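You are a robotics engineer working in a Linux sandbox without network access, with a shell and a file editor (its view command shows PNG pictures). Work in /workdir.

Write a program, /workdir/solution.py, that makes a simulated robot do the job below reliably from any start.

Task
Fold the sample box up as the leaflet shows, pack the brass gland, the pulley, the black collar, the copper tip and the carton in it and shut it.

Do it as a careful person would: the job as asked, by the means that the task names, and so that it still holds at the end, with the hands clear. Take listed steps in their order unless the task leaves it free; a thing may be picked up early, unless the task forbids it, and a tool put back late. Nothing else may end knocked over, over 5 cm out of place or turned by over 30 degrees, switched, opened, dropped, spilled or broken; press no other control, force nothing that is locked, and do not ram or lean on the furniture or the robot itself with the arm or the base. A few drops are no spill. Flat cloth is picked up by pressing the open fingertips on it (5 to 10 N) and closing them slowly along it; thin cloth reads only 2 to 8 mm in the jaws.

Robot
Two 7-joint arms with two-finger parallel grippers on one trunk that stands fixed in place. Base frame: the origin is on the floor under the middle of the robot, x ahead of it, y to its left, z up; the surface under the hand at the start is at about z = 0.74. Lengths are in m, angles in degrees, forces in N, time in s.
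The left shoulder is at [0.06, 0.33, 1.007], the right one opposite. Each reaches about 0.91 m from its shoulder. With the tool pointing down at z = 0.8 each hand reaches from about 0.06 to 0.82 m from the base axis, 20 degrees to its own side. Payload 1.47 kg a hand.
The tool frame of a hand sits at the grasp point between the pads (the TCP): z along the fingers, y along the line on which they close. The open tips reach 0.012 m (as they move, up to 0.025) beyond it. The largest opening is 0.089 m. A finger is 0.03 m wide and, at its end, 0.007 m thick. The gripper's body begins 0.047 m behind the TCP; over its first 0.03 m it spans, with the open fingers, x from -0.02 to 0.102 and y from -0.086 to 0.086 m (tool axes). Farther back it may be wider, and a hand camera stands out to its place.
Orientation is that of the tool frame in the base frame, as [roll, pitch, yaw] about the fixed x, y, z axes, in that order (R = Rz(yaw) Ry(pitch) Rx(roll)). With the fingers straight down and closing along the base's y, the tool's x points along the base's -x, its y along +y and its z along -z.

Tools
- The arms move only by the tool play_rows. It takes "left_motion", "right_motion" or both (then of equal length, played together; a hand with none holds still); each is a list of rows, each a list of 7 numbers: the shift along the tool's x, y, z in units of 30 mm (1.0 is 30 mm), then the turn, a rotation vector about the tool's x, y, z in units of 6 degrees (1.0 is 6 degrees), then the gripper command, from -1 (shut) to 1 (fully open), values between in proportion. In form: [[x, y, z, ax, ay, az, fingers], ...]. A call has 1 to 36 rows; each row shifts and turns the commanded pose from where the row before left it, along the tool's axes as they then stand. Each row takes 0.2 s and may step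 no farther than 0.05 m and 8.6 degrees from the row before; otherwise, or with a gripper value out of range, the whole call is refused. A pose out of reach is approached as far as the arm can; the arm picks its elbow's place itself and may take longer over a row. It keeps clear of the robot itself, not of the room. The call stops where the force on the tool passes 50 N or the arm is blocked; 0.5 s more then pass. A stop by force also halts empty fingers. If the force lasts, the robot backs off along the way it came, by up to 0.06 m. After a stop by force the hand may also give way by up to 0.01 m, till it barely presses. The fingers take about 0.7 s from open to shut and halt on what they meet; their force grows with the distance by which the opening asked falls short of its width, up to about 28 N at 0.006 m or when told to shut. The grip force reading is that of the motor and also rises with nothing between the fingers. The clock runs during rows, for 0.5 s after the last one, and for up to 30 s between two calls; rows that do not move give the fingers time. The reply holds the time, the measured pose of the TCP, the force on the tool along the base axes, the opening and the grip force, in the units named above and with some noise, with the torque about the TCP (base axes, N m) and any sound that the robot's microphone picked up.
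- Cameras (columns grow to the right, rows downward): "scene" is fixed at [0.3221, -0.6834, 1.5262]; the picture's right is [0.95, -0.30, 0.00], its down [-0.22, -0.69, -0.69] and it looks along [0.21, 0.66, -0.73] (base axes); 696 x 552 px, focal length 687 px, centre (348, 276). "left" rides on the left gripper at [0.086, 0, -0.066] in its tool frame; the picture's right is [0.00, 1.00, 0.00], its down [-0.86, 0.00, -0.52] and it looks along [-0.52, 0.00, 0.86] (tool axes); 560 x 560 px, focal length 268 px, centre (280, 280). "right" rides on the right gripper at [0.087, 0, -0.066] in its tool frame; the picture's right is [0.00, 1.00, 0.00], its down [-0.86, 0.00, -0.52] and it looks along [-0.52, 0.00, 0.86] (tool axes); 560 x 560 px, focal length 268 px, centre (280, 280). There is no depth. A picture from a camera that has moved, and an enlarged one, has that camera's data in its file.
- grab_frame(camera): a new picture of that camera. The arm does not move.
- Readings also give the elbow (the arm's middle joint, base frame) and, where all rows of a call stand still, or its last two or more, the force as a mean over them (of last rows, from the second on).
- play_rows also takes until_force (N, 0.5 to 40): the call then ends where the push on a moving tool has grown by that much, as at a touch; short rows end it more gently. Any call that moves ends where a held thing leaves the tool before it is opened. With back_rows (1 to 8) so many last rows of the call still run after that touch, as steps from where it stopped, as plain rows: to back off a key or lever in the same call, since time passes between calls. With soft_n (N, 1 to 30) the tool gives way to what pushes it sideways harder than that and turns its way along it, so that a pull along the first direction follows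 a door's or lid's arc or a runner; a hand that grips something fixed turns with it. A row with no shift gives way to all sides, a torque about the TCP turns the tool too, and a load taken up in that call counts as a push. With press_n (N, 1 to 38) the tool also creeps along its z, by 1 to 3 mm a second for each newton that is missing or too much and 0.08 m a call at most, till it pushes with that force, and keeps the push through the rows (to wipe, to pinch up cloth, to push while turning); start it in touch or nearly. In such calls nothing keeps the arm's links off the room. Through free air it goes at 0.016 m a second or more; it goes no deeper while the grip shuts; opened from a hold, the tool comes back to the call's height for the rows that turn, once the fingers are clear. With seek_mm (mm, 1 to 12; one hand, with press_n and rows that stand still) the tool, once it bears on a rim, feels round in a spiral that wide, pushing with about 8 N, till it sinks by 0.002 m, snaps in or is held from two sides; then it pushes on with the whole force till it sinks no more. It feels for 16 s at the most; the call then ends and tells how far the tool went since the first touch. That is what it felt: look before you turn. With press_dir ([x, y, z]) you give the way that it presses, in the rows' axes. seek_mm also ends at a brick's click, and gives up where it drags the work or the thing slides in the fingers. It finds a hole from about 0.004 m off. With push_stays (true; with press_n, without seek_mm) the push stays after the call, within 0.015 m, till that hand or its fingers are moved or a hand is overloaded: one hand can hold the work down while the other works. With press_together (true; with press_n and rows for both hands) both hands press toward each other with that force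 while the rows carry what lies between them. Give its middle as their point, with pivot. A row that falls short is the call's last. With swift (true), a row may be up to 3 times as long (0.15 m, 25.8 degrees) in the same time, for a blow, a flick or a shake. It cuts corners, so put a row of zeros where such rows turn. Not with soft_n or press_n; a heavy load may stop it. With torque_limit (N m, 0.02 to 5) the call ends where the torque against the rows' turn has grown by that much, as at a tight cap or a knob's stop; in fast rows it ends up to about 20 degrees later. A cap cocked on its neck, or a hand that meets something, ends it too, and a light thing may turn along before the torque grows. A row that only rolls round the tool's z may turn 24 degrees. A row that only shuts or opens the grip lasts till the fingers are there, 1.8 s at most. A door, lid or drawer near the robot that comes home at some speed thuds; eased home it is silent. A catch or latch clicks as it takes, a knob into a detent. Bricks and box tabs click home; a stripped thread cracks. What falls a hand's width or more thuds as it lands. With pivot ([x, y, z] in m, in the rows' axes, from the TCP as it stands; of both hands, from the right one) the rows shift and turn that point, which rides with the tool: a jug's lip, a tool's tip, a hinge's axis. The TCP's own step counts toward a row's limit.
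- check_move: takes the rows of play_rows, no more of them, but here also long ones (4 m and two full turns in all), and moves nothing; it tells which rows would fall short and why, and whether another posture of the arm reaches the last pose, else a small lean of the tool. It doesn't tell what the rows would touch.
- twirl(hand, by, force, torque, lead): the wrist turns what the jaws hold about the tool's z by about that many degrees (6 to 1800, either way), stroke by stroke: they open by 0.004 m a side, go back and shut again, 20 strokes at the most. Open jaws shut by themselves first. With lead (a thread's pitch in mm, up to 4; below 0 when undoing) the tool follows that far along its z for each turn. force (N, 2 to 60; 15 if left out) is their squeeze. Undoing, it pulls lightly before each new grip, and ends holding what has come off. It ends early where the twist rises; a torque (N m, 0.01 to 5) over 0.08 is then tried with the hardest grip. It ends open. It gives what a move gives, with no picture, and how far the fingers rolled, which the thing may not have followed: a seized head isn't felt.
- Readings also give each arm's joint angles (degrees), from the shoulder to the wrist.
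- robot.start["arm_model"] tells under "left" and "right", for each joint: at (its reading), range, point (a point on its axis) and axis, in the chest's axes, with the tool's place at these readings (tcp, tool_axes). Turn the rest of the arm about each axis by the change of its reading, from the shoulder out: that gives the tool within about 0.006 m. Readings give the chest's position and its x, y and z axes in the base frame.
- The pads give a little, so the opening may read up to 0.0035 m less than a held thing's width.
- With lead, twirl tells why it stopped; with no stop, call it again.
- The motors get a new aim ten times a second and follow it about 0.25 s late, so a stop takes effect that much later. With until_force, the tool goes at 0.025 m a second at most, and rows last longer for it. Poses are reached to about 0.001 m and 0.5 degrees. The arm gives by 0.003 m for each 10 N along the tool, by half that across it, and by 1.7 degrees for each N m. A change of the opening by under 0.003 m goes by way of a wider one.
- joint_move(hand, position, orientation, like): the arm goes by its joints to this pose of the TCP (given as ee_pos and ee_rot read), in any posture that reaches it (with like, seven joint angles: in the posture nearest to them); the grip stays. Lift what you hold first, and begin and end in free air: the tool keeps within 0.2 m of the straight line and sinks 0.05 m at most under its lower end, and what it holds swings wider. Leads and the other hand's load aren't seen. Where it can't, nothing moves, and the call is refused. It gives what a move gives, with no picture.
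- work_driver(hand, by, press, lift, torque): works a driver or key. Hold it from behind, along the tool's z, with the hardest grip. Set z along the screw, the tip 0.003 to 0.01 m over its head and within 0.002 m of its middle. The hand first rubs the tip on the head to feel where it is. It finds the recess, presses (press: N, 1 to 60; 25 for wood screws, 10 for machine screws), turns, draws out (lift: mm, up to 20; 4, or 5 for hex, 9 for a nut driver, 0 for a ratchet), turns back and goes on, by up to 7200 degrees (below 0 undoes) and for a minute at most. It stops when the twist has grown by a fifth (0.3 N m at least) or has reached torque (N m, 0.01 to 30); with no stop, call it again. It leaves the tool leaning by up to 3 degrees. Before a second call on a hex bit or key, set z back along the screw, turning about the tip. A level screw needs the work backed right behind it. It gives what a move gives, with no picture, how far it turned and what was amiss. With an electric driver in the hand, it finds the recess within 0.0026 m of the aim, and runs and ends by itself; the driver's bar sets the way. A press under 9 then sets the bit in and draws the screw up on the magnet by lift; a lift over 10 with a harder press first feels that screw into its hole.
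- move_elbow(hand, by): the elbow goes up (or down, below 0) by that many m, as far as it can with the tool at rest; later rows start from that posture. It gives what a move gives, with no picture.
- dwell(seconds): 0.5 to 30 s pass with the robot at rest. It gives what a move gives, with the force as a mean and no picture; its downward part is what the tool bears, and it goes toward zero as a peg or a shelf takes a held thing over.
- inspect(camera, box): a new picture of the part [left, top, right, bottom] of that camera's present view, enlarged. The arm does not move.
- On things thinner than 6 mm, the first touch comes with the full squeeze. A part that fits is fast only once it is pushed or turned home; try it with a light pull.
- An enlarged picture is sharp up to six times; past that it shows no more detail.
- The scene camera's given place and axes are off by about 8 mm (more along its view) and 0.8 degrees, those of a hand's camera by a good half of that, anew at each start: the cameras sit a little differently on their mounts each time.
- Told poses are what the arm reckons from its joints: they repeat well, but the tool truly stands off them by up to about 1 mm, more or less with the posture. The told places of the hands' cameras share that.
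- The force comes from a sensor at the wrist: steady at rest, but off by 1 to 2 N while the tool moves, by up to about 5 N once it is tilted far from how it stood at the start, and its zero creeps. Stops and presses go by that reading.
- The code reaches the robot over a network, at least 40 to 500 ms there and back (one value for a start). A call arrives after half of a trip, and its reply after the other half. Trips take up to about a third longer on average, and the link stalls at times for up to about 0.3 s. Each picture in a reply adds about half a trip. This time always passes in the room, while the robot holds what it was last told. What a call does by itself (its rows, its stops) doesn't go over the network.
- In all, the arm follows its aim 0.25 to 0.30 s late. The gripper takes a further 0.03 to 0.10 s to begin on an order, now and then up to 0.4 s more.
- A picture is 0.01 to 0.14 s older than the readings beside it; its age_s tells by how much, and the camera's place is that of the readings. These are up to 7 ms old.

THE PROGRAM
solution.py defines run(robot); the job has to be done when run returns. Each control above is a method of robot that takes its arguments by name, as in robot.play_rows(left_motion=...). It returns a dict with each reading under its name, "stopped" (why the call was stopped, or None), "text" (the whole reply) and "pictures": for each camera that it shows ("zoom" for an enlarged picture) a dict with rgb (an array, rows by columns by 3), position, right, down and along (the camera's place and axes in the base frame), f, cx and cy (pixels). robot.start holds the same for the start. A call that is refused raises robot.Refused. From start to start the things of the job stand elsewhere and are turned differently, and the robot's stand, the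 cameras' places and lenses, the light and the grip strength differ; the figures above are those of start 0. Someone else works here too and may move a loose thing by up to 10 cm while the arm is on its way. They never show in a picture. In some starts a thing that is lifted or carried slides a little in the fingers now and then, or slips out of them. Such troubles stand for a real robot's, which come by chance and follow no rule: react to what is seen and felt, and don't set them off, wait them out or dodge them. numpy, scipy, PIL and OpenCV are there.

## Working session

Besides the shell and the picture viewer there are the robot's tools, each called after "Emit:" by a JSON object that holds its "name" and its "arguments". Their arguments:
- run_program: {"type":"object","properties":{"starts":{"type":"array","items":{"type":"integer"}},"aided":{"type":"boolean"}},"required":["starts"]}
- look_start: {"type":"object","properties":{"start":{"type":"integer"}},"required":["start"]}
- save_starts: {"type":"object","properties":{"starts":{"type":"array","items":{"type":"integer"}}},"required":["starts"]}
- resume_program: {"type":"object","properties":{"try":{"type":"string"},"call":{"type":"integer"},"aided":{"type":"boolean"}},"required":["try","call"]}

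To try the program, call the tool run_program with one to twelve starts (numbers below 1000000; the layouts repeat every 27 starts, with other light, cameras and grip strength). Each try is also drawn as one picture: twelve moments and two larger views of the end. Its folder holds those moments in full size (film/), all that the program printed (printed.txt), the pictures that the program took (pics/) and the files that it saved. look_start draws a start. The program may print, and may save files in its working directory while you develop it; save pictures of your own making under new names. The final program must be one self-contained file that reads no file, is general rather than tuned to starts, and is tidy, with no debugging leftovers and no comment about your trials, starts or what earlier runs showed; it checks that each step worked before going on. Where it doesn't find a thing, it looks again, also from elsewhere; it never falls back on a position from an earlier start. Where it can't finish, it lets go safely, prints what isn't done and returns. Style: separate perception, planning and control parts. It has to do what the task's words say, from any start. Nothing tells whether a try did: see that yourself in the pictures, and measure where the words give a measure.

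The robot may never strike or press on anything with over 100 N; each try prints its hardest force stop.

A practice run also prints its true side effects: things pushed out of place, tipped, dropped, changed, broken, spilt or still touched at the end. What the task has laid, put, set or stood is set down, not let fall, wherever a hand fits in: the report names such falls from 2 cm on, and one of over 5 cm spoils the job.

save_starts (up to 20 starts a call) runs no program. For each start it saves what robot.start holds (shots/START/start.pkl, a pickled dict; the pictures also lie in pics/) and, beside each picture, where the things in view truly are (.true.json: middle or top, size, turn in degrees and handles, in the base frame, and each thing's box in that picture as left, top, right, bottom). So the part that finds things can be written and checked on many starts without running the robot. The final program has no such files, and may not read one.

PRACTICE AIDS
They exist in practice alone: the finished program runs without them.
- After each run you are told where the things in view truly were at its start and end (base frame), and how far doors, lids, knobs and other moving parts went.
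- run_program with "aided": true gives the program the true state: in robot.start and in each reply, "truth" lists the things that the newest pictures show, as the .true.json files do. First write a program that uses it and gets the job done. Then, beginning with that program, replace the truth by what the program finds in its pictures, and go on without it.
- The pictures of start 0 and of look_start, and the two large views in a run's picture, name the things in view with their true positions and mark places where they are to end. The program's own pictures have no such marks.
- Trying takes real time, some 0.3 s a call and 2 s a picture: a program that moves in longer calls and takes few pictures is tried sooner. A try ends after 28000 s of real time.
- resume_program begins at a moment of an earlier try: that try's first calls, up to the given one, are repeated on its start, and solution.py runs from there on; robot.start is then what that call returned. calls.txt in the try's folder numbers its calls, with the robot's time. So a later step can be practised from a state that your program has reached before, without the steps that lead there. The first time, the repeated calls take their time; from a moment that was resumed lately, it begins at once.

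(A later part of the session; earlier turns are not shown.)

```bash
cd /workdir && cat src/4_planning.py
```

```text
# ======================================================================================================
# Planning: poses for the folds (box frame), places for the box, grasps and places for the parts
# ======================================================================================================

Pose = namedtuple("Pose", "tcp axes gap")
Crease = namedtuple("Crease", "hinge outward length")
Slot = namedtuple("Slot", "u v closing")
Grasp = namedtuple("Grasp", "hand pose opening lean room")

SIDE = {hand: Crease(vec(0, 86.6 * s, 1.5), s * V, 44.6) for hand, s in SIGN.items()}
WING = {hand: Crease(vec(190, 81.6 * s, 1.5), s * V, 36.9) for hand, s in SIGN.items()}
FLAP = Crease(vec(242.6, 0, 1.5), U, 35.5)
INNER_WALL = Crease(vec(-117.4, 0, 1.5), -U, 45.8)
BACK_HINGE = vec(69.2, 0, 1.5)
DOUBLE_WALL_U = -65.8
PRESS_POINTS = np.array([(u, s * v, CARD) for s in (1, -1) for u, v in ((-138, 40), (-40, 106), (40, 106), (180, 45))])

# In packing order: each slot leaves room for the fingers between the walls and the parts already there.
SLOTS = {"pulley": Slot(-28, -20, 86), "carton": Slot(27, 30, 63), "black collar": Slot(-2, -57, 13),
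         "brass gland": Slot(25, -29, 119), "copper tip": Slot(-22, 36, 87)}
GRIP_HEIGHT = {"pulley": 7, "carton": 7, "black collar": 6, "brass gland": 4.5, "copper tip": 9}


def bearing(angle):
    return vec(cos(angle), sin(angle), 0)


def tool_axes(camera, toward=U, lean=0.0):
    """Fingers down, the camera on the given side, the wrist leaning `toward` a side."""
    return turn(np.cross(W, toward), lean) @ np.column_stack([camera, np.cross(camera, W), -W])


def tip_pose(point, axes, gap, finger=None):
    """Puts the middle between the fingertips at a point, or else the tip of the pad on the side `finger`."""
    aside = 0 if finger is None else np.sign(axes[:, 1] @ finger) * gap / 2
    return Pose(np.asarray(point, float) - axes @ (0, aside, fingertip_reach(gap)), axes, gap)


def tip_of(pose, finger=None):
    return pose.tcp - tip_pose((0, 0, 0), pose.axes, pose.gap, finger).tcp


def shifted(pose, shift, gap=None):
    return Pose(pose.tcp + shift, pose.axes, pose.gap if gap is None else gap)


def raised(pose, height):
    """The same pose with the fingertips at that height."""
    return shifted(pose, (height - tip_of(pose)[2]) * W)


def placed(frame, pose):
    return Pose(frame.to_base(pose.tcp), frame.axes @ pose.axes, pose.gap)


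def seen_from(frame, pose):
    return Pose(frame.to_local(pose.tcp), frame.axes.T @ pose.axes, pose.gap)


def pinch_pose(point, axes, thickness=CARD):
    return tip_pose(point, axes, thickness)._replace(gap=0)


def rest_pose(hand):
    return Pose(vec(330, 330 * SIGN[hand], 200), tool_axes(U), 60)


def upright_arm_pose(hand):
    return Pose(vec(520, 300 * SIGN[hand], 340), tool_axes(U), 60)


def watch_pose(hand, u, inward=True):
    """With the camera turned inward, it is nearly above the creases at the hand's side of the box."""
    s = SIGN[hand]
    return Pose(vec(u, s * (150 if inward else 115), 140), tool_axes(-s * V if inward else s * V), 88)


def holding_pose(u, v, camera, toward, lean):
    """Shut fingertips just over the card, ready to press it on the table."""
    axes = tool_axes(camera, toward, lean)
    return tip_pose((u, v, CARD + 3 + np.abs(axes[2, :2]) @ (15, 5.5)), axes, 0)


def holder_pose(hand, u):
    return holding_pose(u, 50 * SIGN[hand], U, SIGN[hand] * V, 12)


def edge_pose(crease, camera, angle=0.0):
    """One pad on the table, a little beyond a panel's free edge."""
    point = (crease.hinge + (crease.length * cos(angle) + 7) * crease.outward) * (1, 1, 0)
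    return tip_pose(point, tool_axes(camera, crease.outward, 6), 60, crease.outward)


def pad_push(crease, camera, angle, gap=None):
    """One pad behind a panel that stands at that angle."""
    lean, depth = np.interp(angle, (90, 135), (6, 16)), crease.length / 4.5
    axes = tool_axes(camera, crease.outward, lean)
    along, behind = (crease.outward * cos(a) + W * sin(a) for a in (angle, angle - 90))
    point = crease.hinge + CARD / 2 * behind + crease.length * along + depth * (
        axes[:, 2] if angle < 90 - lean else -along)
    return tip_pose(point, axes, gap or np.interp(angle, (50, 100), (60, 26)), crease.outward)


def ear_poses(hand, end, side_angle):
    """The sweep that turns an ear (end -1: front, 1: back) flat on its side wall, the pinch and the release."""
    s, lean = SIGN[hand], 0.7 * (90 - side_angle)
    axes = tool_axes(U, s * V, lean)
    up, inward, outward = -axes[:, 2], vec(0, -s * cos(lean), sin(lean)), end * U
    hinge = vec(65.6 * end, 86.6 * s, 1.5) + 24 * up

    def behind_ear(angle, distance=CARD / 2):
        pad = 36 * sin(angle) - distance * cos(angle) - np.interp(angle, (70, 100), (17, 0))
        gap = 48 if angle < 110 else min(48, pad + 9)
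        return tip_pose(hinge + outward * (36 * cos(angle) + distance * sin(angle) + 15) + inward * (pad - gap / 2),
                        axes, gap)
    sweep = [behind_ear(0, 14)] + [behind_ear(angle) for angle in range(0, 166, 15)]
    release = tip_pose(hinge - 20 * outward + 8 * inward, axes, 30)
    return sweep, pinch_pose(hinge - 20 * outward + 2.6 * inward, axes, 8), [release, shifted(release, 52 * up)]


def inner_wall_point(front, bend, distance):
    """A point in the inner wall, with the front wall raised by `front` and the inner wall bent on by `bend`."""
    def way(angle):
        return vec(-cos(angle), 0, sin(angle))
    return vec(-69.1, -15, 1.5) + 44.9 * way(front) + 6.8 * way(front + bend / 4) + distance * way(front + bend)


def inner_wall_push(bend, gap):
    """One pad behind the inner wall's free edge."""
    axes = tool_axes(-V, -U, 6)
    return tip_pose(inner_wall_point(bend / 16, bend, 42.4) - CARD / 2 * U + 11 * axes[:, 2], axes, gap, -U)


def inner_wall_grip(front, bend, gap=0):
    """The fingers round the inner wall; while they are open, the outer pad lies on it."""
    axes = tool_axes(-V, -U, 90 - front - bend)
    point = inner_wall_point(front, bend, 20)
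    return tip_pose(point - CARD / 2 * U, axes, gap, -U) if gap else pinch_pose(point, axes)


def roll_over_poses():
    """The inner fingertip rolls the inner wall over the ears. The front wall is let back meanwhile, so that the
    ears can go down and draw the sides upright; then the outer finger brings it up again."""
    way = [(-146, 58, 12, 46), (-100, 67, 20, 46), (-74, 68, 28, 46), (-52, 68, 30, 46), (-38, 62, 26, 46),
           (-44, 56, 20, 46), (-53, 52, 18, 46), (-56, 46, 18, 42), (-57, 40, 18, 38), (-55, 34, 18, 34),
           (-48, 32, 14, 29), (-50, 27, 10, 22), (-56, 21, 3, 15)]
    return [tip_pose((u, -15, w), tool_axes(-V, -U, lean), gap, U) for u, w, lean, gap in way]


def double_wall_grip(v, height):
    return pinch_pose((DOUBLE_WALL_U, v, height), tool_axes(-V), 3 * CARD)


def front_holder_pose():
    return holding_pose(40, 40, U, vec(0.4, 1, 0), 16)


def flap_holder_pose():
    return holding_pose(145, 0, -U, -U, 25)


def latch_pose():
    return tip_pose((DOUBLE_WALL_U + 4, 60, 60), tool_axes(U, V, 35), 0)


def side_grip(hand, u, height, camera, lean):
    """The fingers on the side wall, which they hold upright; the wrist leans toward the lid."""
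    return pinch_pose((u, 86.8 * SIGN[hand], height), tool_axes(camera, U, lean))


def wing_grip(hand, angle):
    """The fingers on a wing, with the back wall and the lid raised by that angle."""
    bend = turn(-V, angle)
    return pinch_pose(BACK_HINGE + bend @ (vec(178, 81.6 * SIGN[hand], 14) - BACK_HINGE),
                      bend @ tool_axes(U, U, 25))


def lid_point(back, lid, distance):
    """A point on the lid's outer face; both angles count from the table."""
    def way(angle):
        return vec(cos(angle), 0, sin(angle))
    return BACK_HINGE + 45.1 * way(back) + distance * way(lid) + CARD / 2 * way(lid - 90)


def lid_push(back, angle):
    """The far pad behind the lid."""
    lean = np.interp(angle, (110, 150), (6, 0))
    axes = tool_axes(V, U, lean)
    if angle < 90 - lean:
        point = lid_point(back, angle, 129) + 14 * axes[:, 2]
    else:
        point = lid_point(back, angle, np.interp(angle, (100, 150), (115, 92)))
    return tip_pose(point, axes, np.interp(angle, (90, 125), (70, 88)), U)


def tuck_pose(lid, flap, along_lid, along_flap):
    """One fingertip on the lid, the other behind the flap."""
    on_lid = lid_point(87, lid, along_lid)
    on_flap = lid_point(87, lid, 128.3) + turn(-V, lid) @ (CARD / 2 * W + turn(-V, flap) @ (along_flap, 0, -CARD / 2))
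    across = on_lid - on_flap
    return tip_pose((on_lid + on_flap) / 2, tool_axes(V, -U, heading(across[::2])), np.linalg.norm(across))


def tuck_poses():
    """The flap is bent in and led behind the front wall; then one fingertip alone takes the lid down."""
    tuck = [(155, 50, 97, 24), (155, 70, 92, 24), (155, 90, 88, 24), (156, 110, 85, 24), (161, 112, 85, 24),
            (165, 110, 85, 22), (168, 106, 85, 20)]
    down = [(168.5, 14, 50), (169, 12, 56), (170, 10, 63), (171, 8, 72), (174, 8, 75), (178, 8, 75), (183, 8, 75)]
    return [tuck_pose(*values) for values in tuck] + [
        tip_pose(lid_point(87, lid, 85), tool_axes(V, -U, lean), gap, U) for lid, lean, gap in down]


def backstop_pose():
    """Both fingertips behind the back wall."""
    axes = tool_axes(U, U, 14)
    return tip_pose(vec(72.5, -10, 24) + 15 * axes[:, 0], axes, 70)


def slot_pose(name, slot, side=90):
    return tip_pose((slot.u, slot.v, CARD + GRIP_HEIGHT[name]), tool_axes(bearing(slot.closing + side)),
                    PARTS[name].width)


def look_in_pose():
    return Pose(vec(-60, 0, 125), tool_axes(U), 80)


# --- reach and room -----------------------------------------------------------------------------------

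def shoulder(hand):
    return vec(60, 330 * SIGN[hand], 1007)


def wrist_offset(hand, pose):
    return pose.tcp - 247 * pose.axes[:, 2] - shoulder(hand)


def reach_margin(hand, pose):
    x, y, z = wrist_offset(hand, pose).T
    return 640 - np.hypot(np.hypot(x, y) - 76, z)


def lean_and_heading(axes):
    """Splits tool axes into a lean (a level rotation vector) and the side of the camera before leaning."""
    axis = np.cross(W, -axes[:, 2])
    lean = axis / max(np.linalg.norm(axis), 1e-9) * np.degrees(np.arccos(np.clip(-axes[2, 2], -1, 1)))
    return lean, heading(Rotation.from_rotvec(-np.radians(lean)).apply(axes[:, 0]))


def twist(hand, pose):
    """About how far the last joint is from its middle: it is there with the camera away from the shoulder."""
    return wrap(lean_and_heading(pose.axes)[1] - heading(wrist_offset(hand, pose)))


def gripper_points(pose):
    tip, half = fingertip_reach(pose.gap), pose.gap / 2
    profile = [(0, 0), (6, 0), (13, 9), (20, 20), (26, 30), (29, 35), (32, 40), (44, 58), (44, 70)]
    points = [(x, s * (half + y), tip - z) for x in (-15, 0, 15) for s in (-1, 1) for y, z in profile]
    points += itertools.product((-50, 45, 104), (-16, 16), (-60, -95))
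    points += itertools.product((-42, 42), (-50, 50), (-47, -150, -250))
    return np.array(points, float) @ pose.axes.T + pose.tcp


def distances(points, solid):
    """How far points are at least from a solid, taken as an upright prism; below zero inside it."""
    outline = cv2.convexHull(solid[:, :2].astype(np.float32))[:, 0].astype(float)
    sides = np.roll(outline, -1, axis=0) - outline
    normals = sides[:, ::-1] * (1, -1) / np.maximum(np.linalg.norm(sides, axis=1, keepdims=True), 1e-9)
    beside = (points[..., :2] @ normals.T - (outline * normals).sum(1)).max(-1)
    return np.maximum(beside, points[..., 2] - solid[:, 2].max())


def clearance(points, solids):
    return min((distances(points, solid).min() for solid in solids), default=999.0)


def standing_solids(table):
    return [ROOM.to_base(prism(outline, 0, 300)) for outline in table.obstacles]


def rim_of(points, spacing):
    """Points on the table all round the hull of the given ones."""
    corners = cv2.convexHull(np.array(points, np.float32)[:, :2].copy())[:, 0]
    return np.array([(*(a + (b - a) * t), 0) for a, b in zip(corners, np.roll(corners, -1, axis=0))
                     for t in np.arange(0, 1, spacing / max(np.linalg.norm(b - a), spacing))])


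def blank_rim():
    return rim_of(np.vstack(joined(box_solids({}))), 25)


# --- where the box is worked on -----------------------------------------------------------------------

Station = namedtuple("Station", "place watch_u area")


def choose_place(table, poses, card, least_x, wanted):
    """The place for the box, near the wanted one, at which these poses are in reach and clear of obstacles."""
    points = np.vstack([card] + [gripper_points(pose) for _, pose in poses])
    obstacles = standing_solids(table)

    def merit(place):
        reach = min(reach_margin(hand, placed(place, pose)) for hand, pose in poses)
        room = clearance(place.to_base(points), obstacles)
        return (min(reach, 20) + 3 * min(reach - 3, 0) + min(room, 35) + 3 * min(room - 5, 0)
                - 0.05 * np.linalg.norm(place.xy - wanted))
    return max((Place(least_x + dx, y, 0.0) for dx in range(0, 121, 10) for y in range(-80, 221, 10)), key=merit)


def choose_stations(table, blank):
    """Places for three stages: the walls; the lid's flaps, with the box near enough to reach them; packing."""
    def both(make):
        return [(hand, make(hand)) for hand in HANDS]
    poses = both(lambda h: edge_pose(SIDE[h], U)) + both(lambda h: holder_pose(h, 0))
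    poses += both(lambda h: ear_poses(h, 1, 80)[0][0]) + both(lambda h: watch_pose(h, 30))
    poses += both(lambda h: watch_pose(h, 30, False)) + [("right", inner_wall_grip(90, 30))]
    least_x = max(440, table.near + 180)
    walls = choose_place(table, poses, blank_rim(), least_x, (least_x, np.clip(blank.y, 0, 100)))

    poses = both(lambda h: edge_pose(WING[h], U)) + both(lambda h: holder_pose(h, 190))
    poses += both(lambda h: watch_pose(h, 110)) + [("left", edge_pose(FLAP, V)), ("left", wing_grip("left", 0))]
    least_x = max(370, table.near + 75)
    flaps = choose_place(table, poses, blank_rim(), max(330, table.near - 20), (least_x, walls.y))

    poses = both(lambda h: tip_pose((27, -57 if h == "left" else 36, 10), tool_axes(U), 40))
    poses += [("left", shifted(lid_push(30, 30), (22, 0, 70))), ("right", shifted(backstop_pose(), 25 * U))]
    packing = choose_place(table, poses, np.zeros((1, 3)), least_x, flaps.xy)
    return [Station(walls, 30, rectangle(-215, 150, -185, 185) + rectangle(150, 295, -135, 135)),
            Station(flaps, 110, rectangle(-110, 240, -165, 165) + rectangle(240, 325, -80, 80)),
            Station(packing, 0, rectangle(-110, 260, -130, 130))]


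def work_area(stations):
    """Solids over the part of the table on which the box and the hands round it will move."""
    areas = [station.place.to_base(prism(station.area, 0, 100)) for station in stations]
    return [np.vstack(pair) for pair in zip(areas, areas[1:] or areas)]


def swept_area(way):
    areas = [place.to_base(blank_rim() + 100 * W) for place in way]
    return [np.vstack(pair) for pair in zip(areas, areas[1:])]


def press_pairs(place, table):
    """Which of the PRESS_POINTS the left hand (rows) and the right hand (columns) can press at the same time."""
    points = place.to_base(PRESS_POINTS)
    free = points[:, 0] > max(table.near + 15, 240)
    for solid in standing_solids(table):
        free &= distances(points + 45 * U, solid) > 85
    left, right = (free & (reach_margin(hand, tip_pose(points + 80 * W, DOWN, 0)) > 5) for hand in HANDS)
    apart = points[:, None] - points
    return left[:, None] & right & (apart[..., 1] > 110) & (np.linalg.norm(apart, axis=-1) > 200)


def plan_stroke(way, table):
    """The poses through which both hands, pressing on the blank, take it as far along its way as they can."""
    lasting = np.cumprod([press_pairs(place, table) for place in way], axis=0).sum(0)
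    way = way[:lasting.max()]
    if len(way) < 2:
        raise Trouble("the hands do not reach the blank together")
    middle = way[len(way) // 2]
    y = middle.to_base(PRESS_POINTS)[:, 1]
    pair = np.unravel_index(np.argmax(1000 * lasting + y[:, None] - y), lasting.shape)
    return {hand: [placed(place, tip_pose(PRESS_POINTS[k], tool_axes(bearing(-middle.yaw)), 0)) for place in way]
            for hand, k in zip(HANDS, pair)}


def plan_slide(box, goal, table):
    """The places that the blank passes: it is turned on the way or, if need be, aside."""
    def way(via, angle):
        def at(middle, yaw):
            return Place(*(middle - 56 * bearing(yaw)[:2]), yaw)
        keys = [(*place.to_base(56 * U)[:2], box.yaw + a) for place, a in ((box, 0), (goal, angle))]
        if via is not None:
            keys[1:1] = [(*via, box.yaw), (*via, box.yaw + angle)]
        keys, places = np.array(keys), [box]
        for a, b in zip(keys, keys[1:]):
            count = int(max(np.linalg.norm((b - a)[:2]) / 40, abs(b - a)[2] / 12)) + 1
            places += [at(key[:2], key[2]) for key in np.linspace(a, b, count + 1)[1:]]
        return places

    def cost(places):
        rims = np.array([place.to_base(rim) for place in places])
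        cramped = sum(np.maximum(25 - distances(rims, solid).min(1), 0).sum() for solid in standing_solids(table))
        overhang = np.maximum(table.near - rims[..., 0].min(1), 0).max()
        unreached = sum(not (a & b).any() for a, b in itertools.pairwise(press_pairs(p, table) for p in places))
        return 10 * (cramped + 50 * unreached + max(190 - rims[..., 0].min(), 0)) + overhang + 3 * len(places)
    rim, angle = blank_rim(), wrap(goal.yaw - box.yaw)
    vias = [None] + list(itertools.product(table.near + np.arange(100, 301, 40), range(-160, 281, 40)))
    angles = [angle] if abs(angle) < 120 else [angle, angle - 360 * np.sign(angle)]
    return min((way(via, a) for via in vias for a in angles), key=cost)


# --- the parts ----------------------------------------------------------------------------------------

def plan_grasp(name, place, floor, solids, hands=HANDS):
    """The grasp with most room round the fingers; the hand leans toward its shoulder only to reach far out."""
    part = PARTS[name]
    point = vec(place.x, place.y, floor + GRIP_HEIGHT[name])

    def grasps():
        for hand, angle in itertools.product(hands, place.yaw + np.arange(0, 360, part.period or 15)):
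            for lean in range(0, 28, 3):
                axes = tool_axes(bearing(angle), shoulder(hand) - point, lean)
                pose = tip_pose(point + max(15 * abs(axes[2, 0]) - 3, 0) * W, axes, part.width)
                if reach_margin(hand, placed(ROOM, shifted(pose, 70 * W))) > 4:
                    break
            for opening in (part.width + 24, part.width + 12):
                room = clearance(gripper_points(placed(ROOM, pose._replace(gap=opening))), solids)
                yield Grasp(hand, pose, opening, lean, room)

    def merit(grasp):
        pose = placed(ROOM, grasp.pose)
        reach = reach_margin(grasp.hand, pose)
        return (min(grasp.room, 12) + 0.3 * (grasp.opening - part.width)
                + 0.02 * SIGN[grasp.hand] * place.y + min(reach - 20, 0) - 100 * abs(pose.axes[2, 1])
                - 0.01 * abs(twist(grasp.hand, pose)) - max(abs(twist(grasp.hand, pose)) - 150, 0))
    return max(grasps(), key=merit)


def fence(u0, u1, v):
    """Solids as high as the walls, all round a rectangle of the box's floor."""
    return [prism(rectangle(*sides), 0, 47) for sides in (
        (-999, u0, -999, 999), (u1, 999, -999, 999), (-999, 999, v, 999), (-999, 999, -999, -v))]


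WALLS = fence(-60.8, 64.2, 85)
FREE_FLOOR = fence(-55, 64, 79)


def lies_in_box(name, place, box):
    """Whether the part stands clear of where the lid's flap and wings go."""
    return clearance(box.to_local(np.vstack(part_solids(name, place))), FREE_FLOOR) > -2


def choose_slot(name, solids):
    """The part's own slot or, if something is in its way, the nearest place with room for it and the fingers."""
    part, own = PARTS[name], SLOTS[name]

    def room(spots, closing):
        pose = slot_pose(name, Slot(0, 0, closing))._replace(gap=part.width + 7)
        body = rim_of(part.outline, 8) @ turn(W, closing + 90).T + CARD * W
        return np.min([distances(spots[:, None] + points, solid).min(1) for points, limits in (
            (body, FREE_FLOOR), (gripper_points(pose), WALLS)) for solid in limits + solids], axis=0)
    if room(vec(own.u, own.v, 0)[None], own.closing)[0] > -1:
        return own
    spots = np.array(list(itertools.product(range(-42, 51, 4), range(-66, 67, 4), [0])))
    closings = own.closing + np.arange(-90, 90, 15)
    merits = np.array([np.minimum(room(spots, closing), 2.5) - 0.003 * abs(closing - own.closing)
                       for closing in closings]) - 0.02 * np.linalg.norm(spots[:, :2] - own[:2], axis=1)
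    turned, spot = np.unravel_index(np.argmax(merits), merits.shape)
    return Slot(*spots[spot, :2], closings[turned])


def plan_packing(hand, name, box, solids):
    """The hand with a part at its place in the box, with the camera on the side that twists the wrist less."""
    slot = choose_slot(name, [box.to_local(solid) for solid in solids])
    return min((slot_pose(name, slot, side) for side in (90, -90)), key=lambda pose: abs(twist(hand, placed(box, pose))))


def way_into_box(start, goal):
    """From beside or behind the lid, the way leads along the box's side first."""
    u, v, _ = start.tcp
    if abs(v) < 90 and u < 90:
        return []
    return [start._replace(tcp=vec(u, np.sign(v) * max(abs(v), 190), 0)),
            goal._replace(tcp=vec(goal.tcp[0], np.sign(v) * 170, 0))]


def parking_spot(hand, start, table, keep_free, others):
    """The nearest spot, easy for this hand to reach, that is clear of the work and of other things."""
    grid = Grid(max(table.near + 50, 280), table.far - 60, table.right + 50, table.left - 50, 10)
    points = grid.points(0).reshape(-1, 3)
    cost = 0.3 * np.linalg.norm(points[:, :2] - start, axis=1)
    for solids, room in ((keep_free, 45), (others, 75), (standing_solids(table), 130)):
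        for solid in solids:
            cost += 5 * np.maximum(room - distances(points, solid), 0)
    cost += 5 * np.maximum(np.linalg.norm((points - shoulder(hand))[:, :2], axis=1) - 600, 0)
    cost += 5 * np.maximum(-SIGN[hand] * points[:, 1], 0)
    return points[np.argmin(cost), :2]
```

```bash
cd /workdir && cat src/1_base.py src/2_models.py; cat dev/shim.py | head -120; cat tools/build.py
```

```text
"""Folds a mailer box from its flat blank, packs five parts in it and shuts it.

Lengths are in mm, angles in degrees, forces in N. The box frame has its origin on the table under the
middle of the box's floor: u points to the lid, v to the left, w up.
"""
import itertools
import re
from collections import namedtuple
from contextlib import contextmanager
from functools import partial

import cv2
import numpy as np
from scipy.optimize import least_squares
from scipy.spatial.transform import Rotation

# ======================================================================================================
# Geometry
# ======================================================================================================

TABLE_Z = 740.0
HANDS = ("left", "right")
SIGN = {"left": 1, "right": -1}
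OTHER = {"left": "right", "right": "left"}
U, V, W = np.eye(3)
DOWN = np.diag([-1.0, 1.0, -1.0])


class Trouble(Exception):
    """A step did not work."""


def vec(*values):
    return np.array(values, float)


def sin(angle):
    return np.sin(np.radians(angle))


def cos(angle):
    return np.cos(np.radians(angle))


def wrap(angle, period=360):
    return (angle + period / 2) % period - period / 2


def turn(axis, angle):
    return Rotation.from_rotvec(np.radians(angle) * np.asarray(axis) / np.linalg.norm(axis)).as_matrix()


def heading(direction):
    return np.degrees(np.arctan2(direction[1], direction[0]))


class Place(namedtuple("Place", "x y yaw")):
    """A frame that lies on the table."""

    @property
    def axes(self):
        c, s = cos(self.yaw), sin(self.yaw)
        return np.array([[c, -s, 0], [s, c, 0], [0, 0, 1]])

    @property
    def xy(self):
        return vec(self.x, self.y)

    def to_base(self, points):
        return np.asarray(points, float) @ self.axes.T + (self.x, self.y, TABLE_Z)

    def to_local(self, points):
        return (np.asarray(points, float) - (self.x, self.y, TABLE_Z)) @ self.axes


ROOM = Place(0.0, 0.0, 0.0)


def prism(outline, low, high):
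    return np.array([(x, y, z) for z in (low, high) for x, y in outline], float)


def rectangle(x0, x1, y0, y1):
    return [(x0, y0), (x1, y0), (x1, y1), (x0, y1)]


def disc(diameter, corners=24):
    return [(diameter / 2 * cos(a), diameter / 2 * sin(a)) for a in np.arange(corners) * 360 / corners]


# ======================================================================================================
# Models of the box, the parts and the gripper: each is a list of convex solids
# ======================================================================================================

CARD = 3.0
Panel = namedtuple("Panel", "parent hinge outward outlines")


def box_panels():
    """The blank, panel by panel: the panel it hangs on, a point of the crease, the way it extends."""
    panels = {
        "floor": Panel(None, None, None, [rectangle(-69.1, 69.2, -86.6, 86.6)]),
        "front wall": Panel("floor", -69.1 * U, -U, [rectangle(-114, -69.1, -87.7, 87.7)]),
        "wall top": Panel("front wall", -114 * U, -U, [rectangle(-120.8, -114, -85, 85)]),
        "inner wall": Panel("wall top", -120.8 * U, -U, [
            [(-120.8, -83.6), (-120.8, 83.6), (-163.2, 80.6), (-163.2, -80.6)],
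            rectangle(-166.2, -160, 32, 63), rectangle(-166.2, -160, -63, -32)]),
        "back wall": Panel("floor", 69.2 * U, U, [rectangle(69.2, 114.3, -86.2, 86.2)]),
        "lid": Panel("back wall", 114.3 * U, U, [rectangle(114.3, 242.6, -82.5, 82.5)]),
        "flap": Panel("lid", 242.6 * U, U, [[(242.6, -77), (242.6, 77), (278.1, 65.3), (278.1, -65.3)]]),
    }
    for side, s in SIGN.items():
        def mirrored(outline):
            return [[(u, s * v) for u, v in outline]]
        panels[side + " side"] = Panel("floor", s * 86.6 * V, s * V, mirrored(rectangle(-66.1, 66.1, 86.6, 131.2)))
        panels[side + " front ear"] = Panel(side + " side", -65.6 * U, -U, mirrored(
            [(-65.6, 89.5), (-123.8, 89.5), (-123.8, 119), (-104.3, 129), (-65.6, 129)]))
        panels[side + " back ear"] = Panel(side + " side", 65.7 * U, U, mirrored(
            [(65.7, 89.5), (118, 89.5), (118, 119), (98.3, 129), (65.7, 129)]))
        panels[side + " wing"] = Panel("lid", s * 81.6 * V, s * V, mirrored(
            [(120.3, 81.6), (121.6, 88.5), (126.7, 96.2), (134.8, 103.5), (146, 110.7), (160.7, 118.5),
             (220.7, 118.5), (234.5, 81.6)]))
    return panels


PANELS = box_panels()


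def box_solids(folds):
    """The solids of each panel in the box frame, with the creases at the given angles."""
    frames, solids = {}, {}
    for name, panel in PANELS.items():
        axes, shift = frames.get(panel.parent, (np.eye(3), np.zeros(3)))
        if folds.get(name):
            hinge, bend = panel.hinge + CARD / 2 * W, turn(np.cross(panel.outward, W), folds[name])
            axes, shift = axes @ bend, shift + axes @ (hinge - bend @ hinge)
        frames[name] = axes, shift
        solids[name] = [prism(outline, 0, CARD) @ axes.T + shift for outline in panel.outlines]
    return solids


def joined(solids):
    return [solid for group in solids.values() for solid in group]


# face: height of the face that shows its outline from above. stub, bore: diameters of what stands on it and of
# the hole in it. width: between the jaws, along the part's own y.
# period: the turn after which it looks the same. tint: log red/green, log blue/green, range of log brightness.
Part = namedtuple("Part", "outline face stub bore width height period tint")
PARTS = {
    "pulley": Part(disc(48), 20, 0, 8, 48, 20, 0, (0.0, 0.0, 0.1, 0.9)),
    "carton": Part(rectangle(-29, 29, -18, 18), 22, 0, 0, 36, 22, 180, (-0.28, 0.36, -0.7, -0.1)),
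    "black collar": Part(disc(38), 18, 0, 22, 38, 18, 0, (0.0, 0.0, -1.3, -0.2)),
    "brass gland": Part(disc(37, 6), 12, 24, 0, 32, 26, 60, (0.22, -0.72, -0.6, 0.5)),
    "copper tip": Part(disc(28), 20, 12, 0, 28, 30, 0, (0.55, -0.46, -0.8, 0.3)),
}


def part_solids(name, place, floor=0.0):
    part = PARTS[name]
    solids = [prism(part.outline, floor, floor + part.face)]
    if part.stub:
        solids.append(prism(disc(part.stub), floor, floor + part.height))
    return [place.to_base(solid) for solid in solids]


def fingertip_reach(gap):
    """How far the fingertips stand beyond the TCP: the fingers swing on 55 mm links."""
    return np.sqrt(55 ** 2 - (gap / 2 - 9) ** 2) - 29.9


def gripper_solids(gap):
    """The fingers, their links and the gripper's body in the tool frame."""
    def block(xs, ys, zs):
        return np.array(list(itertools.product(xs, ys, zs)), float)
    tip, half = fingertip_reach(gap), gap / 2
    solids = [block((-38, 38), (-50, 50), (-47, -100))]
    for s in (-1, 1):
        knuckle = block((-14, 14), (s * (half + 4), s * (half + 44)), (tip - 58, tip - 70))
        solids.append(np.vstack([block((-15, 15), (s * half, s * (half + 6)), (tip, tip - 42)),
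                                 block((-11, 11), (s * half, s * (half + 13)), (tip - 9,)), knuckle]))
        solids.append(np.vstack([knuckle, block((-14, 14), (s * 14, s * 48), (-78, -98))]))
    return solids




# ---- dev shim ----
import pickle, os, sys, time, traceback
np.set_printoptions(precision=1,suppress=True,linewidth=220)
_M={}; exec(open('/workdir/dev/model.py').read(),_M) if False else exec(MODEL_SRC,_M)
_log=open('log.txt','w',buffering=1)
def L(*a): print(*a,file=_log)
_print=print
def print(*a,**k):
    _print(*a,**k)
    if 'file' not in k: _print('PRINT',*a,file=_log)
    if sys.exc_info()[0] and not isinstance(sys.exc_info()[1],Trouble): L(traceback.format_exc())
class Spy:
    def __init__(s,r,n): s.r=r; s.n=n; s.start=r.start; s.Refused=r.Refused; s.T={}; s.job=None; s.ways={}; s.seen={}; s.pressing=False; s.see(r.start); s.shown={}
    def see(s,o):
        if o.get('truth'):
            s.T={k:t for k,t in s.T.items() if k=='sample box'}
            for t in o['truth']:
                s.T[t['name']]=t; n=t['name']
                if n in PARTS or n=='sample box':
                    c=np.array(t['centre'])*1000; old=s.seen.get(n); s.seen[n]=c
                    if old is not None and np.linalg.norm(c-old)>15 and not (s.job and (s.job.arms.carrying==n or n=='sample box' and s.pressing)): L('   MOVED',n,c-old,'tilt',t['tilt'])
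    def true_box(s):
        T=s.T; b=T.get('sample box')
        if not b: return None
        yaw=b['yaw']+90
        for n1,n2,k in(('left side','right side',-90),('back wall','front wall',0)):
            if 'sample box '+n1 in T and 'sample box '+n2 in T:
                d=np.array(T['sample box '+n1]['pivot'])-T['sample box '+n2]['pivot']; y=heading(d)+k
                if abs(wrap(y-yaw))<1.2: yaw=yaw+wrap(y-yaw)/2
        return Place(b['centre'][0]*1000,b['centre'][1]*1000,yaw)
    def state(s):
        tb=s.true_box(); sc=s.job.scene; out=''
        if tb and sc.box:
            sh=lambda n:''.join(w[0] for w in n[11:].split())
            now={sh(n):round(t['now']) for n,t in s.T.items() if 'now' in t}
            out=' '.join(f'{k}={v}' for k,v in now.items() if abs(v-s.shown.get(k,0))>=2); s.shown.update({k:v for k,v in now.items() if abs(v-s.shown.get(k,0))>=2})
            d=sc.box.to_local(tb.to_base(np.zeros(3))); b=s.T['sample box']
            out+=f" box({d[0]:.0f},{d[1]:.0f};{wrap(tb.yaw-sc.box.yaw):.1f}"+(f" tilt{b['tilt']}" if b['tilt'] else '')+')'
        return out
    def joints(s,h,o):
        J=np.array(o[h+'_joint angles']); old=s.shown.get(h,J*0)
        if abs(J[2]-old[2])<30 and not(np.abs(J[[0,2,4,6]]).max()>170 and np.abs(J-old).max()>20): return ''
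        s.shown[h]=J; return ' J'+str([round(x) for x in J]).replace(' ','')
    def __getattr__(s,name):
        f=getattr(s.r,name)
        def call(**kw):
            s.n+=1; s.pressing='press_n' in kw or name=='play_rows' and 0<s.job.arms.reply['right_finger_gap']<.02 and s.job.arms.reply['right_gripper_force']>10; o=f(**kw); s.see(o)
            if name=='play_rows':
                a=s.job.arms; fr=s.job.scene.box if s.job.station else ROOM; hs=[h for h in HANDS if h+'_motion' in kw]
                W_={h:s.ways[h] if h in hs else [a.measured(h)] for h in HANDS}; n=max(map(len,W_.values()))
                cl=min(_M['clearance'](*[W_[h][min(k,len(W_[h])-1)] for h in HANDS]) for k in range(n))
                a.reply=o; parts=[]
                for h in hs:
                    H=Hand(a,h,fr); F=H.force
                    parts.append(f"{h[0].upper()}({','.join('%.0f'%x for x in tip_of(H.pose))})g{H.pose.gap:.1f}"+(f" F({','.join('%.0f'%x for x in F)})" if np.linalg.norm(F)>1.5 else '')+s.joints(h,o))
                extra=[l[:150] for l in o['text'].split('\n') if not re.match(r'(left|right)(_| joints allow)|chest|time_s|stop',l)]
                st=o['stopped'] or ''; st='touch' if 'as much' in st else 'LEFT-TOOL' if 'held thing' in st else st[:90]
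                held=''
                if a.carrying in s.T:
                    t=s.T[a.carrying]; P=a.measured(hs[0]); held=f"held{(np.array(t['centre'])*1000-tip_of(P))@P.axes} t{t['tilt']}"
                L(s.n,'%.0fs'%o['time_s'],*parts,st,'P%d'%kw['press_n'] if 'press_n' in kw else '',s.state(),held,*extra,f'!!CLEAR {cl:.0f}' if cl<8 else '')
            elif name in('move_elbow','joint_move'): L(s.n,'%.0fs'%o['time_s'],name,kw['hand'],o[kw['hand']+'_joint angles'],o['stopped'] or '')
            return o
        return call
def _spy_methods():
    rows=Arms.rows
    def rows2(self,hand,way): self.robot.ways[hand]=way; return rows(self,hand,way)
    Arms.rows=rows2
    fb=Scene.fit
    def fit2(self,views,rough,creases):
        ok=fb(self,views,rough,creases); f=_last['fit']; sp=self.arms.robot
        L('   FIT',ok,f'n{f.count} a{f.agreement:.2f}',vec(*self.box),{k:round(v) for k,v in self.folds.items() if k in self.springy},sp.state()); return ok
    Scene.fit=fit2
    sp_=Scene.spot
    def spot2(self,name,views,near=None):
        ok=sp_(self,name,views,near); sp=self.arms.robot; p=self.parts.get(name); f=_last['fit']; t=sp.T.get(name)
        L('   SPOT',name,ok,ok and vec(*p),f'n{f.count} a{f.agreement:.2f}',*( ['err',vec(p.x-t['centre'][0]*1000,p.y-t['centre'][1]*1000,wrap(p.yaw-t['yaw']-30*('gland' in name),PARTS[name].period or .001)),'tilt',t['tilt']] if t and ok else [])); return ok
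    Scene.spot=spot2
_last={}
_fo=fit_outline
def fit_outline(*a,**k): _last['fit']=_fo(*a,**k); return _last['fit']
_fp=fit_part
def fit_part(*a,**k): r=_fp(*a,**k); _last['fit']=r[1]; return r
_cal=calibrate
def calibrate(views,place,doubt):
    p,f=_cal(views,place,doubt); L('   CAL',vec(*p),f'n{f.count} a{f.agreement:.2f}',np.round(f.values[3:],2).tolist()); return p,f
_spy_methods()
def _dump(job,k):
    sc=job.scene; a=job.arms
    plain=lambda x:{n:tuple(v) for n,v in x.items()}
    st=dict(k=k,n=a.robot.n,aim=plain(a.aim),zero=a.force_zero,eyes={h:vars(e) for h,e in sc.eyes.items()},table=sc.table and tuple(sc.table),box=sc.box and tuple(sc.box),folds=sc.folds,parts=plain(sc.parts),springy=sc.springy,
        stations=job.stations and [(tuple(s.place),*s[1:]) for s in job.stations],station=job.station and (tuple(job.station.place),*job.station[1:]),
        extra={n:v for n,v in vars(job).items() if n not in('arms','scene','stations','station')})
    pickle.dump(st,open(f'state{k}.pkl','wb'))
def _load(job,st):
    sc=job.scene; a=job.arms
    a.aim={h:Pose(*v) for h,v in st['aim'].items()}; a.force_zero=st['zero']
    for h in HANDS: vars(sc.eyes[h]).update(st['eyes'][h])
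    sc.table=st['table'] and Table(*st['table']); sc.box=st['box'] and Place(*st['box']); sc.folds=st['folds']; sc.parts={n:Place(*v) for n,v in st['parts'].items()}; sc.springy=st['springy']
    S=lambda s:Station(Place(*s[0]),*s[1:])
    job.stations=st['stations'] and [S(s) for s in st['stations']]; job.station=st['station'] and S(st['station']); vars(job).update(st['extra'])
def run(robot):
    st=pickle.loads(STATE) if STATE else None
    if 'left_ee_pos' not in robot.start: robot.start=robot.dwell(seconds=0.5); st['n']+=1
    spy=Spy(robot,st['n'] if st else 0); job=spy.job=Job(spy); k0=0
    if st: _load(job,st); k0=st['k']
    if 'experiment' in globals(): return experiment(job)
    steps=job.steps()
    for k in range(k0,min(len(steps),STOP)):
        _dump(job,k); L(f'## {k} {steps[k][0]} (resume at call {spy.n})')
        try: ok=job.carry_out(*steps[k])
        except Exception: L(traceback.format_exc()); raise
        if k==0 and ok: L('   table',vec(*job.scene.table[:4]),'stations',[vec(*s.place) for s in job.stations],'obst',[(o.min(0),o.max(0)) for o in job.scene.table.obstacles])
        if not ok: print('FAILED at',k,steps[k][0]); break
    else: _dump(job,k+1); L(f'## {k+1} end (resume at call {spy.n})'); print('reached',k+1)
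    if STOP>len(steps): job.leave()
def snap(job,name,pt=(0,0,30),size=260,cam='scene'):
    from PIL import Image
"""build.py final | build.py [stop=N] [from=RUN:STEP] [tries=N] [x=experiment.py]"""
import sys,glob,pickle,os
os.chdir('/workdir')
src=''.join(open(f).read() for f in sorted(glob.glob('src/*.py')))
if sys.argv[1:]!=['final']:
    o=dict(a.split('=') for a in sys.argv[1:]); state=None
    if 'from' in o:
        r,k=o['from'].split(':'); d=glob.glob(f'runs/{r}*')[0]; state=open(f'{d}/state{k}.pkl','rb').read(); print('resume',os.path.basename(d),'call',pickle.loads(state)['n'])
    src+=f"\nMODEL_SRC={open('dev/model.py').read()!r}\nSTATE={state!r}\nSTOP={o.get('stop',99)}\nTRIES={o.get('tries','TRIES')}\n"+open('dev/shim.py').read()
    if 'x' in o: src+=open(o['x']).read()
open('solution.py','w').write(src); compile(src,'solution.py','exec')
```

```bash
cd /workdir && python3 tools/build.py stop=8 tries=2 && cat tools/log.sh tools/sum.sh && ls runs | tail -15 && ls . dev tools && ls *.png dev/*.png 2>/dev/null | head -30
```

```text
d=$(ls -d /workdir/runs/${1}*|tail -1); sed -n "/^## ${2:-0} /,/^## ${3:-99} /p" $d/log.txt | cut -c1-${4:-170}
# sum.sh RUN : one short report a start
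for d in /workdir/runs/${1}*; do echo "== $(basename $d)"; awk '/^## /{s=$2} /PRINT|CLEAR|FIT False|SPOT.*False|limit at|thud|MOVED|joint_move|Traceback/{print "  [" s "] " substr($0,1,170)}' $d/log.txt | head -${2:-12}; done
065_start4
065_start5
065_start6
066_start0
067_start5
068_start5
069_start5
070_start10
070_start7
070_start8
070_start9
071_start12
071_start13
071_start14
071_start17
.:
dev
keep
pics
runs
shots
solution.py
src
start0
tools

dev:
blank.png
c1.py
e1.py
e10.py
e11.py
e12.py
e13.py
e14.py
e15.py
e16.py
e17.py
e18.py
e2.py
e3.py
e4.py
e5.py
e6.py
e7.py
e8.py
e9.py
exp.py
lib0.py
model.py
prim.py
prim2.py
shim.py
x1.py
x2.py
x3.py

tools:
build.py
geo.py
last.sh
lib.py
log.sh
ls.py
m.py
mk.sh
ortho.py
ov.py
pack.py
sub.py
sum.sh
dev/blank.png
```

Emit:
{"name": "run_program", "arguments": {"starts": [13], "aided": true}}

```text
start 13: the program ran to its end; ended at 427 s after 200 calls; force stops 0; side effects: none; picture: runs/072_start13/film.png
truly, at the start (base frame, m): sample box middle [0.599, -0.067, 0.741], turned -73.0 degrees; brass gland middle [0.643, 0.357, 0.753], turned -108.0 degrees; sample box inside top [0.601, -0.067, 0.743], turned -73.0 degrees; pulley middle [0.499, 0.159, 0.75], turned 112.0 degrees; black collar middle [0.394, 0.138, 0.749], turned -75.0 degrees; copper tip middle [0.647, -0.228, 0.755], turned -119.0 degrees; carton middle [0.46, -0.284, 0.751], turned 92.0 degrees; sample box inner wall middle [0.462, -0.109, 0.741], turned to 0.0 degrees (shut 90.0, open 0.0); sample box wall top middle [0.486, -0.101, 0.741], turned to -0.0 degrees (shut 90.0, open 0.0); sample box right front ear middle [0.54, -0.199, 0.741], turned to -0.0 degrees (shut 90.0, open 0.0); sample box front wall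 middle [0.511, -0.094, 0.741], turned to -0.0 degrees (shut 90.0, open 0.0); sample box left front ear middle [0.477, 0.01, 0.741], turned to -0.0 degrees (shut 90.0, open 0.0); sample box left side middle [0.567, 0.037, 0.741], turned to 0.0 degrees (shut 90.0, open 0.0); sample box right side middle [0.631, -0.172, 0.741], turned to 0.0 degrees (shut 90.0, open 0.0); sample box left back ear middle [0.655, 0.063, 0.741], turned to 0.0 degrees (shut 90.0, open 0.0); sample box right back ear middle [0.718, -0.145, 0.741], turned to 0.0 degrees (shut 90.0, open 0.0)
truly, at the end (base frame, m): sample box middle [0.512, 0.001, 0.742], turned -88.0 degrees; brass gland middle [0.643, 0.357, 0.753], turned -108.0 degrees; sample box inside top [0.514, 0.001, 0.743], turned -88.0 degrees; pulley middle [0.583, 0.237, 0.75], turned 106.0 degrees; black collar middle [0.393, 0.237, 0.749], turned -75.0 degrees; copper tip middle [0.647, -0.228, 0.755], turned -119.0 degrees; carton middle [0.46, -0.284, 0.751], turned 92.0 degrees; sample box left side middle [0.51, 0.088, 0.764], turned to 89.6 degrees (shut 90.0, open 0.0); sample box right side middle [0.515, -0.086, 0.764], turned to 89.0 degrees (shut 90.0, open 0.0); sample box left back ear middle [0.574, 0.064, 0.764], turned to 93.7 degrees (shut 90.0, open 0.0); sample box right back ear middle [0.577, -0.058, 0.764], turned to 94.8 degrees (shut 90.0, open 0.0); sample box left front ear middle [0.445, 0.057, 0.764], turned to 89.6 degrees (shut 90.0, open 0.0); sample box right front ear middle [0.448, -0.059, 0.765], turned to 89.6 degrees (shut 90.0, open 0.0); sample box wall top middle [0.446, -0.001, 0.787], turned to 85.6 degrees (shut 90.0, open 0.0); sample box left lid wing middle [0.69, 0.105, 0.742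], turned to 0.1 degrees (shut 90.0, open 0.0); sample box inner wall middle [0.45, -0.001, 0.765], turned to 93.4 degrees (shut 90.0, open 0.0)
truly, parts that move: sample box inner wall turns from 90 (shut) to 0 (open) degrees: 0 at the start, 0 to 129.7 on the way, 93.4 at the end; sample box wall top turns from 90 (shut) to 0 (open) degrees: -0 at the start, -0 to 86.1 on the way, 85.6 at the end; sample box right front ear turns from 90 (shut) to 0 (open) degrees: -0 at the start, -24.6 to 172 on the way, 89.6 at the end; sample box front wall turns from 90 (shut) to 0 (open) degrees: -0 at the start, -0.2 to 90.7 on the way, 89.4 at the end; sample box left front ear turns from 90 (shut) to 0 (open) degrees: -0 at the start, -24.4 to 172 on the way, 89.6 at the end; sample box left side turns from 90 (shut) to 0 (open) degrees: 0 at the start, -0.1 to 145.7 on the way, 89.6 at the end; sample box right side turns from 90 (shut) to 0 (open) degrees: 0 at the start, -0.1 to 145.8 on the way, 89 at the end; sample box left back ear turns from 90 (shut) to 0 (open) degrees: 0 at the start, -24.3 to 172 on the way, 93.7 at the end
reached 8
```

```bash
cd /workdir && sh tools/log.sh 072 6 8; ls runs/071_start13; sed -n 1,5p runs/071_start13/calls.txt | cut -c1-300; wc -l runs/071_start13/calls.txt
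```

```text
## 6 raise the front wall (resume at call 150)
151 316s L(43,130,130)g0.0 R(-142,-131,130)g59.6    box(-1,1;0.2)  
152 318s R(-141,0,109)g59.6 J[13,2,35,133,-8,41,143]    box(-1,1;0.2)  
153 320s L(40,39,8)g0.0    box(-1,1;0.1)  
154 323s L(37,41,4)g0.0 F(9,-4,29)  P32  box(-2,1;0.4)  
155 325s R(-142,-0,36)g59.6    box(-2,2;0.4)  
156 328s R(-141,-1,4)g59.6 touch   box(-2,2;0.4)  
157 329s R(-141,-0,4)g60.0 F(-0,-1,2)    box(-3,2;0.4)  
158 330s R(-137,0,4)g59.6 touch   box(-3,2;0.4)  
159 332s R(-135,0,3)g62.4 F(-13,-3,6)  P13  box(-3,2;0.4)  
160 334s R(-134,0,13)g62.4 F(-13,-0,1)  P13 iw=5 wt=5 box(-3,2;0.4)  
161 336s R(-130,-0,24)g62.8 F(-14,-2,3)  P13 iw=13 wt=13 box(-2,2;0.4)  
162 338s R(-120,-0,37)g62.4 F(-12,-3,8)  P13 iw=30 wt=18 box(-2,2;0.4)  
163 339s R(-106,0,45)g61.2 F(-5,-2,5)  P13 iw=56 wt=16 box(-2,2;0.4)  
164 341s R(-142,-1,43)g59.6   iw=25 wt=5 box(-2,2;0.4)  
165 342s R(-138,-15,14)g59.6    box(-2,2;0.4)  
166 345s R(-101,-14,43)g51.2 F(-5,-0,2)   iw=60 wt=17 fw=7 box(-2,2;0.6)  
167 347s R(-125,-14,30)g3.2 F(-7,-1,4)   iw=76 wt=10 fw=0 box(-2,2;0.6)  
168 348s R(-125,-14,30)g3.2 F(-7,-2,4)    box(-2,2;0.6)  
169 354s R(-110,-14,61)g4.8 F(-9,-3,7)   iw=48 wt=8 fw=37 box(-2,2;0.6)  
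170 357s R(-112,-14,62)g30.0   iw=40 wt=6 fw=35 box(-2,2;0.6)  
171 358s R(-110,-15,99)g30.0    box(-3,2;0.6)  
172 360s L(36,42,5)g0.0 F(-2,2,8)    box(-3,2;0.6)  
173 362s L(34,42,85)g0.0    box(-3,2;0.6)  
174 364s L(34,124,135)g0.0 R(-109,-130,135)g30.0    box(-3,2;0.6)  
175 370s L(31,150,127)g87.6 R(30,-150,128)g88.0    box(-3,2;0.4)  
   FIT True n284 a0.91 [512.8  -0.8   1.2] {'left side': 77, 'right side': 75, 'front wall': 31, 'inner wall': 36}  box(-1,1;-0.1)
## 7 lock the front wall (resume at call 177)
178 377s L(31,130,130)g0.0 R(-173,-130,130)g46.0    box(-1,1;0.1)  
179 379s R(-169,-14,110)g46.0    box(-1,1;0.1)  
180 381s L(40,86,81)g46.4    box(-1,1;0.1)  
181 382s L(25,87,24)g46.4    box(-1,1;0.1)  
182 384s L(25,87,23)g2.8   ls=90 box(-1,1;-0.1)  
183 386s R(-169,-14,54)g46.0 J[-16,5,65,144,-30,29,163]    box(-1,1;-0.1)  
184 390s R(-59,-15,53)g46.0 F(-2,-1,1) J[91,18,-49,139,-24,11,157]   wt=11 iw=61 fw=91 rfe=98 box(0,1;0.4)  
185 397s R(-62,-14,26)g16.0 F(-2,-3,16) J[57,22,-19,121,12,38,119]   wt=28 iw=130 rfe=90 lfe=90 rs=87 box(0,1;0.2)  
186 399s R(-64,-14,24)g11.6 F(-3,-1,11)   wt=45 iw=126 box(0,1;0.2)  
187 400s L(25,87,23)g30.0   wt=54 iw=124 box(0,1;0.2)  
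188 402s L(40,87,80)g30.0   wt=58 iw=122 box(0,1;-0.1)  
189 404s L(-62,60,60)g0.0    box(0,1;-0.1)  
190 407s L(-66,62,52)g0.0 F(2,-2,34)  P30 wt=60 iw=120 box(0,1;-0.1 tilt1)  
191 409s R(-66,-14,21)g9.6   wt=81 iw=100 rs=89 box(0,1;-0.1 tilt1)  heard: click, click 
192 410s R(-65,-14,21)g13.2   wt=86 iw=94 box(0,1;-0.1 tilt2)  
193 412s L(-62,60,60)g0.0   fw=89 box(-1,2;0.6)  
194 414s L(-63,60,85)g0.0    box(-1,2;0.6)  
195 416s R(-65,-14,29)g76.4    box(-1,2;0.6)  
196 417s R(-65,-15,85)g76.4    box(-1,2;0.6)  
197 419s L(-63,116,135)g0.0 R(-65,-130,135)g76.4    box(-1,2;0.6)  
198 425s L(30,150,127)g88.4 R(31,-150,127)g85.2    box(-1,2;0.6)  
   FIT True n497 a0.93 [513.5   0.2   1.5] {}  box(-2,1;0.3)
## 8 end (resume at call 200)
calls.txt
film
film.png
pics
printed.txt
solution.py
1 1.2 s play_rows
2 6.9 s play_rows
3 7.3 s grab_frame
4 7.9 s grab_frame
5 13.8 s play_rows
271 runs/071_start13/calls.txt
```

```bash
cd /workdir && sed -n 165,215p runs/071_start13/calls.txt | tr '\n' ';'; sed -n 120,200p dev/shim.py; cat runs/071_start13/printed.txt; sed -n 165,200p runs/072_start13/calls.txt | tr '\n' ';'
```

```text
165 338.4 s play_rows;166 344.8 s play_rows;167 347.2 s play_rows;168 348.6 s play_rows;169 350.1 s play_rows;170 351.7 s play_rows;171 353.6 s play_rows;172 359.5 s play_rows;173 359.9 s grab_frame;174 360.5 s grab_frame;175 367.2 s play_rows;176 369.0 s play_rows;177 370.5 s play_rows;178 372.1 s play_rows;179 373.8 s play_rows;180 375.3 s play_rows;181 380.3 s play_rows;182 385.0 s play_rows;183 388.4 s play_rows;184 389.7 s play_rows;185 392.1 s play_rows;186 393.7 s play_rows;187 395.2 s play_rows;188 397.0 s play_rows;189 398.5 s play_rows;190 400.5 s play_rows;191 406.2 s play_rows;192 406.6 s grab_frame;193 407.2 s grab_frame;194 414.4 s play_rows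;195 416.1 s play_rows;196 417.7 s play_rows;197 419.2 s play_rows;198 420.9 s play_rows;199 422.5 s play_rows;200 427.4 s play_rows;201 433.8 s play_rows;202 435.1 s play_rows;203 436.9 s play_rows;204 438.4 s play_rows;205 440.0 s play_rows;206 441.7 s play_rows;207 443.3 s play_rows;208 445.2 s play_rows;209 450.9 s play_rows;210 451.3 s grab_frame;211 451.9 s grab_frame;212 459.2 s play_rows;213 460.9 s play_rows;214 462.4 s play_rows;215 464.0 s play_rows;    from PIL import Image
    r=job.arms.robot; p=r.grab_frame(camera=cam)['pictures'][cam] if cam!='scene' or 'scene' not in _last else _last['scene']; _last[cam]=p
    q=(job.scene.box.to_base(pt)/1000-p['position'])@np.array([p['right'],p['down'],p['along']]).T; c=vec(p['cx'],p['cy'])+p['f']*q[:2]/q[2]; h=p['f']*size/2000/q[2]
    z=r.inspect(camera=cam,box=[int(c[0]-h),int(c[1]-h),int(c[0]+h),int(c[1]+h)])['pictures']['zoom']; Image.fromarray(z['rgb']).save(name+'.png')
def resync(job,n,hands=HANDS):
    a=job.arms; a.robot.n=n
    for h in hands: a.aim[h]=a.measured(h)
lock the front wall: the inner wall has not come down
lock the front wall: the inner wall has not come down
lock the front wall: the inner wall has not come down
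lock the front wall: the inner wall has not come down
lock the front wall: the inner wall has not come down
Not done: lock the front wall; pull the box nearer; crease the left wing; crease the right wing; crease the flap; raise the back wall; set the box ready for packing; pack the pulley; pack the carton; pack the black collar; pack the brass gland; pack the copper tip; shut the lid
165 342.1 s play_rows;166 344.6 s play_rows;167 346.6 s play_rows;168 348.0 s play_rows;169 354.3 s play_rows;170 357.1 s play_rows;171 358.4 s play_rows;172 359.9 s play_rows;173 361.5 s play_rows;174 363.5 s play_rows;175 369.5 s play_rows;176 369.9 s grab_frame;177 370.5 s grab_frame;178 377.3 s play_rows;179 379.0 s play_rows;180 380.6 s play_rows;181 382.1 s play_rows;182 383.8 s play_rows;183 385.5 s play_rows;184 390.5 s play_rows;185 396.9 s play_rows;186 398.9 s play_rows;187 400.4 s play_rows;188 401.9 s play_rows;189 404.3 s play_rows;190 406.9 s play_rows;191 409.0 s play_rows;192 410.4 s play_rows;193 412.1 s play_rows;194 413.5 s play_rows;195 415.6 s play_rows;196 417.2 s play_rows;197 419.4 s play_rows;198 425.2 s play_rows;199 425.7 s grab_frame;200 426.2 s grab_frame;
```

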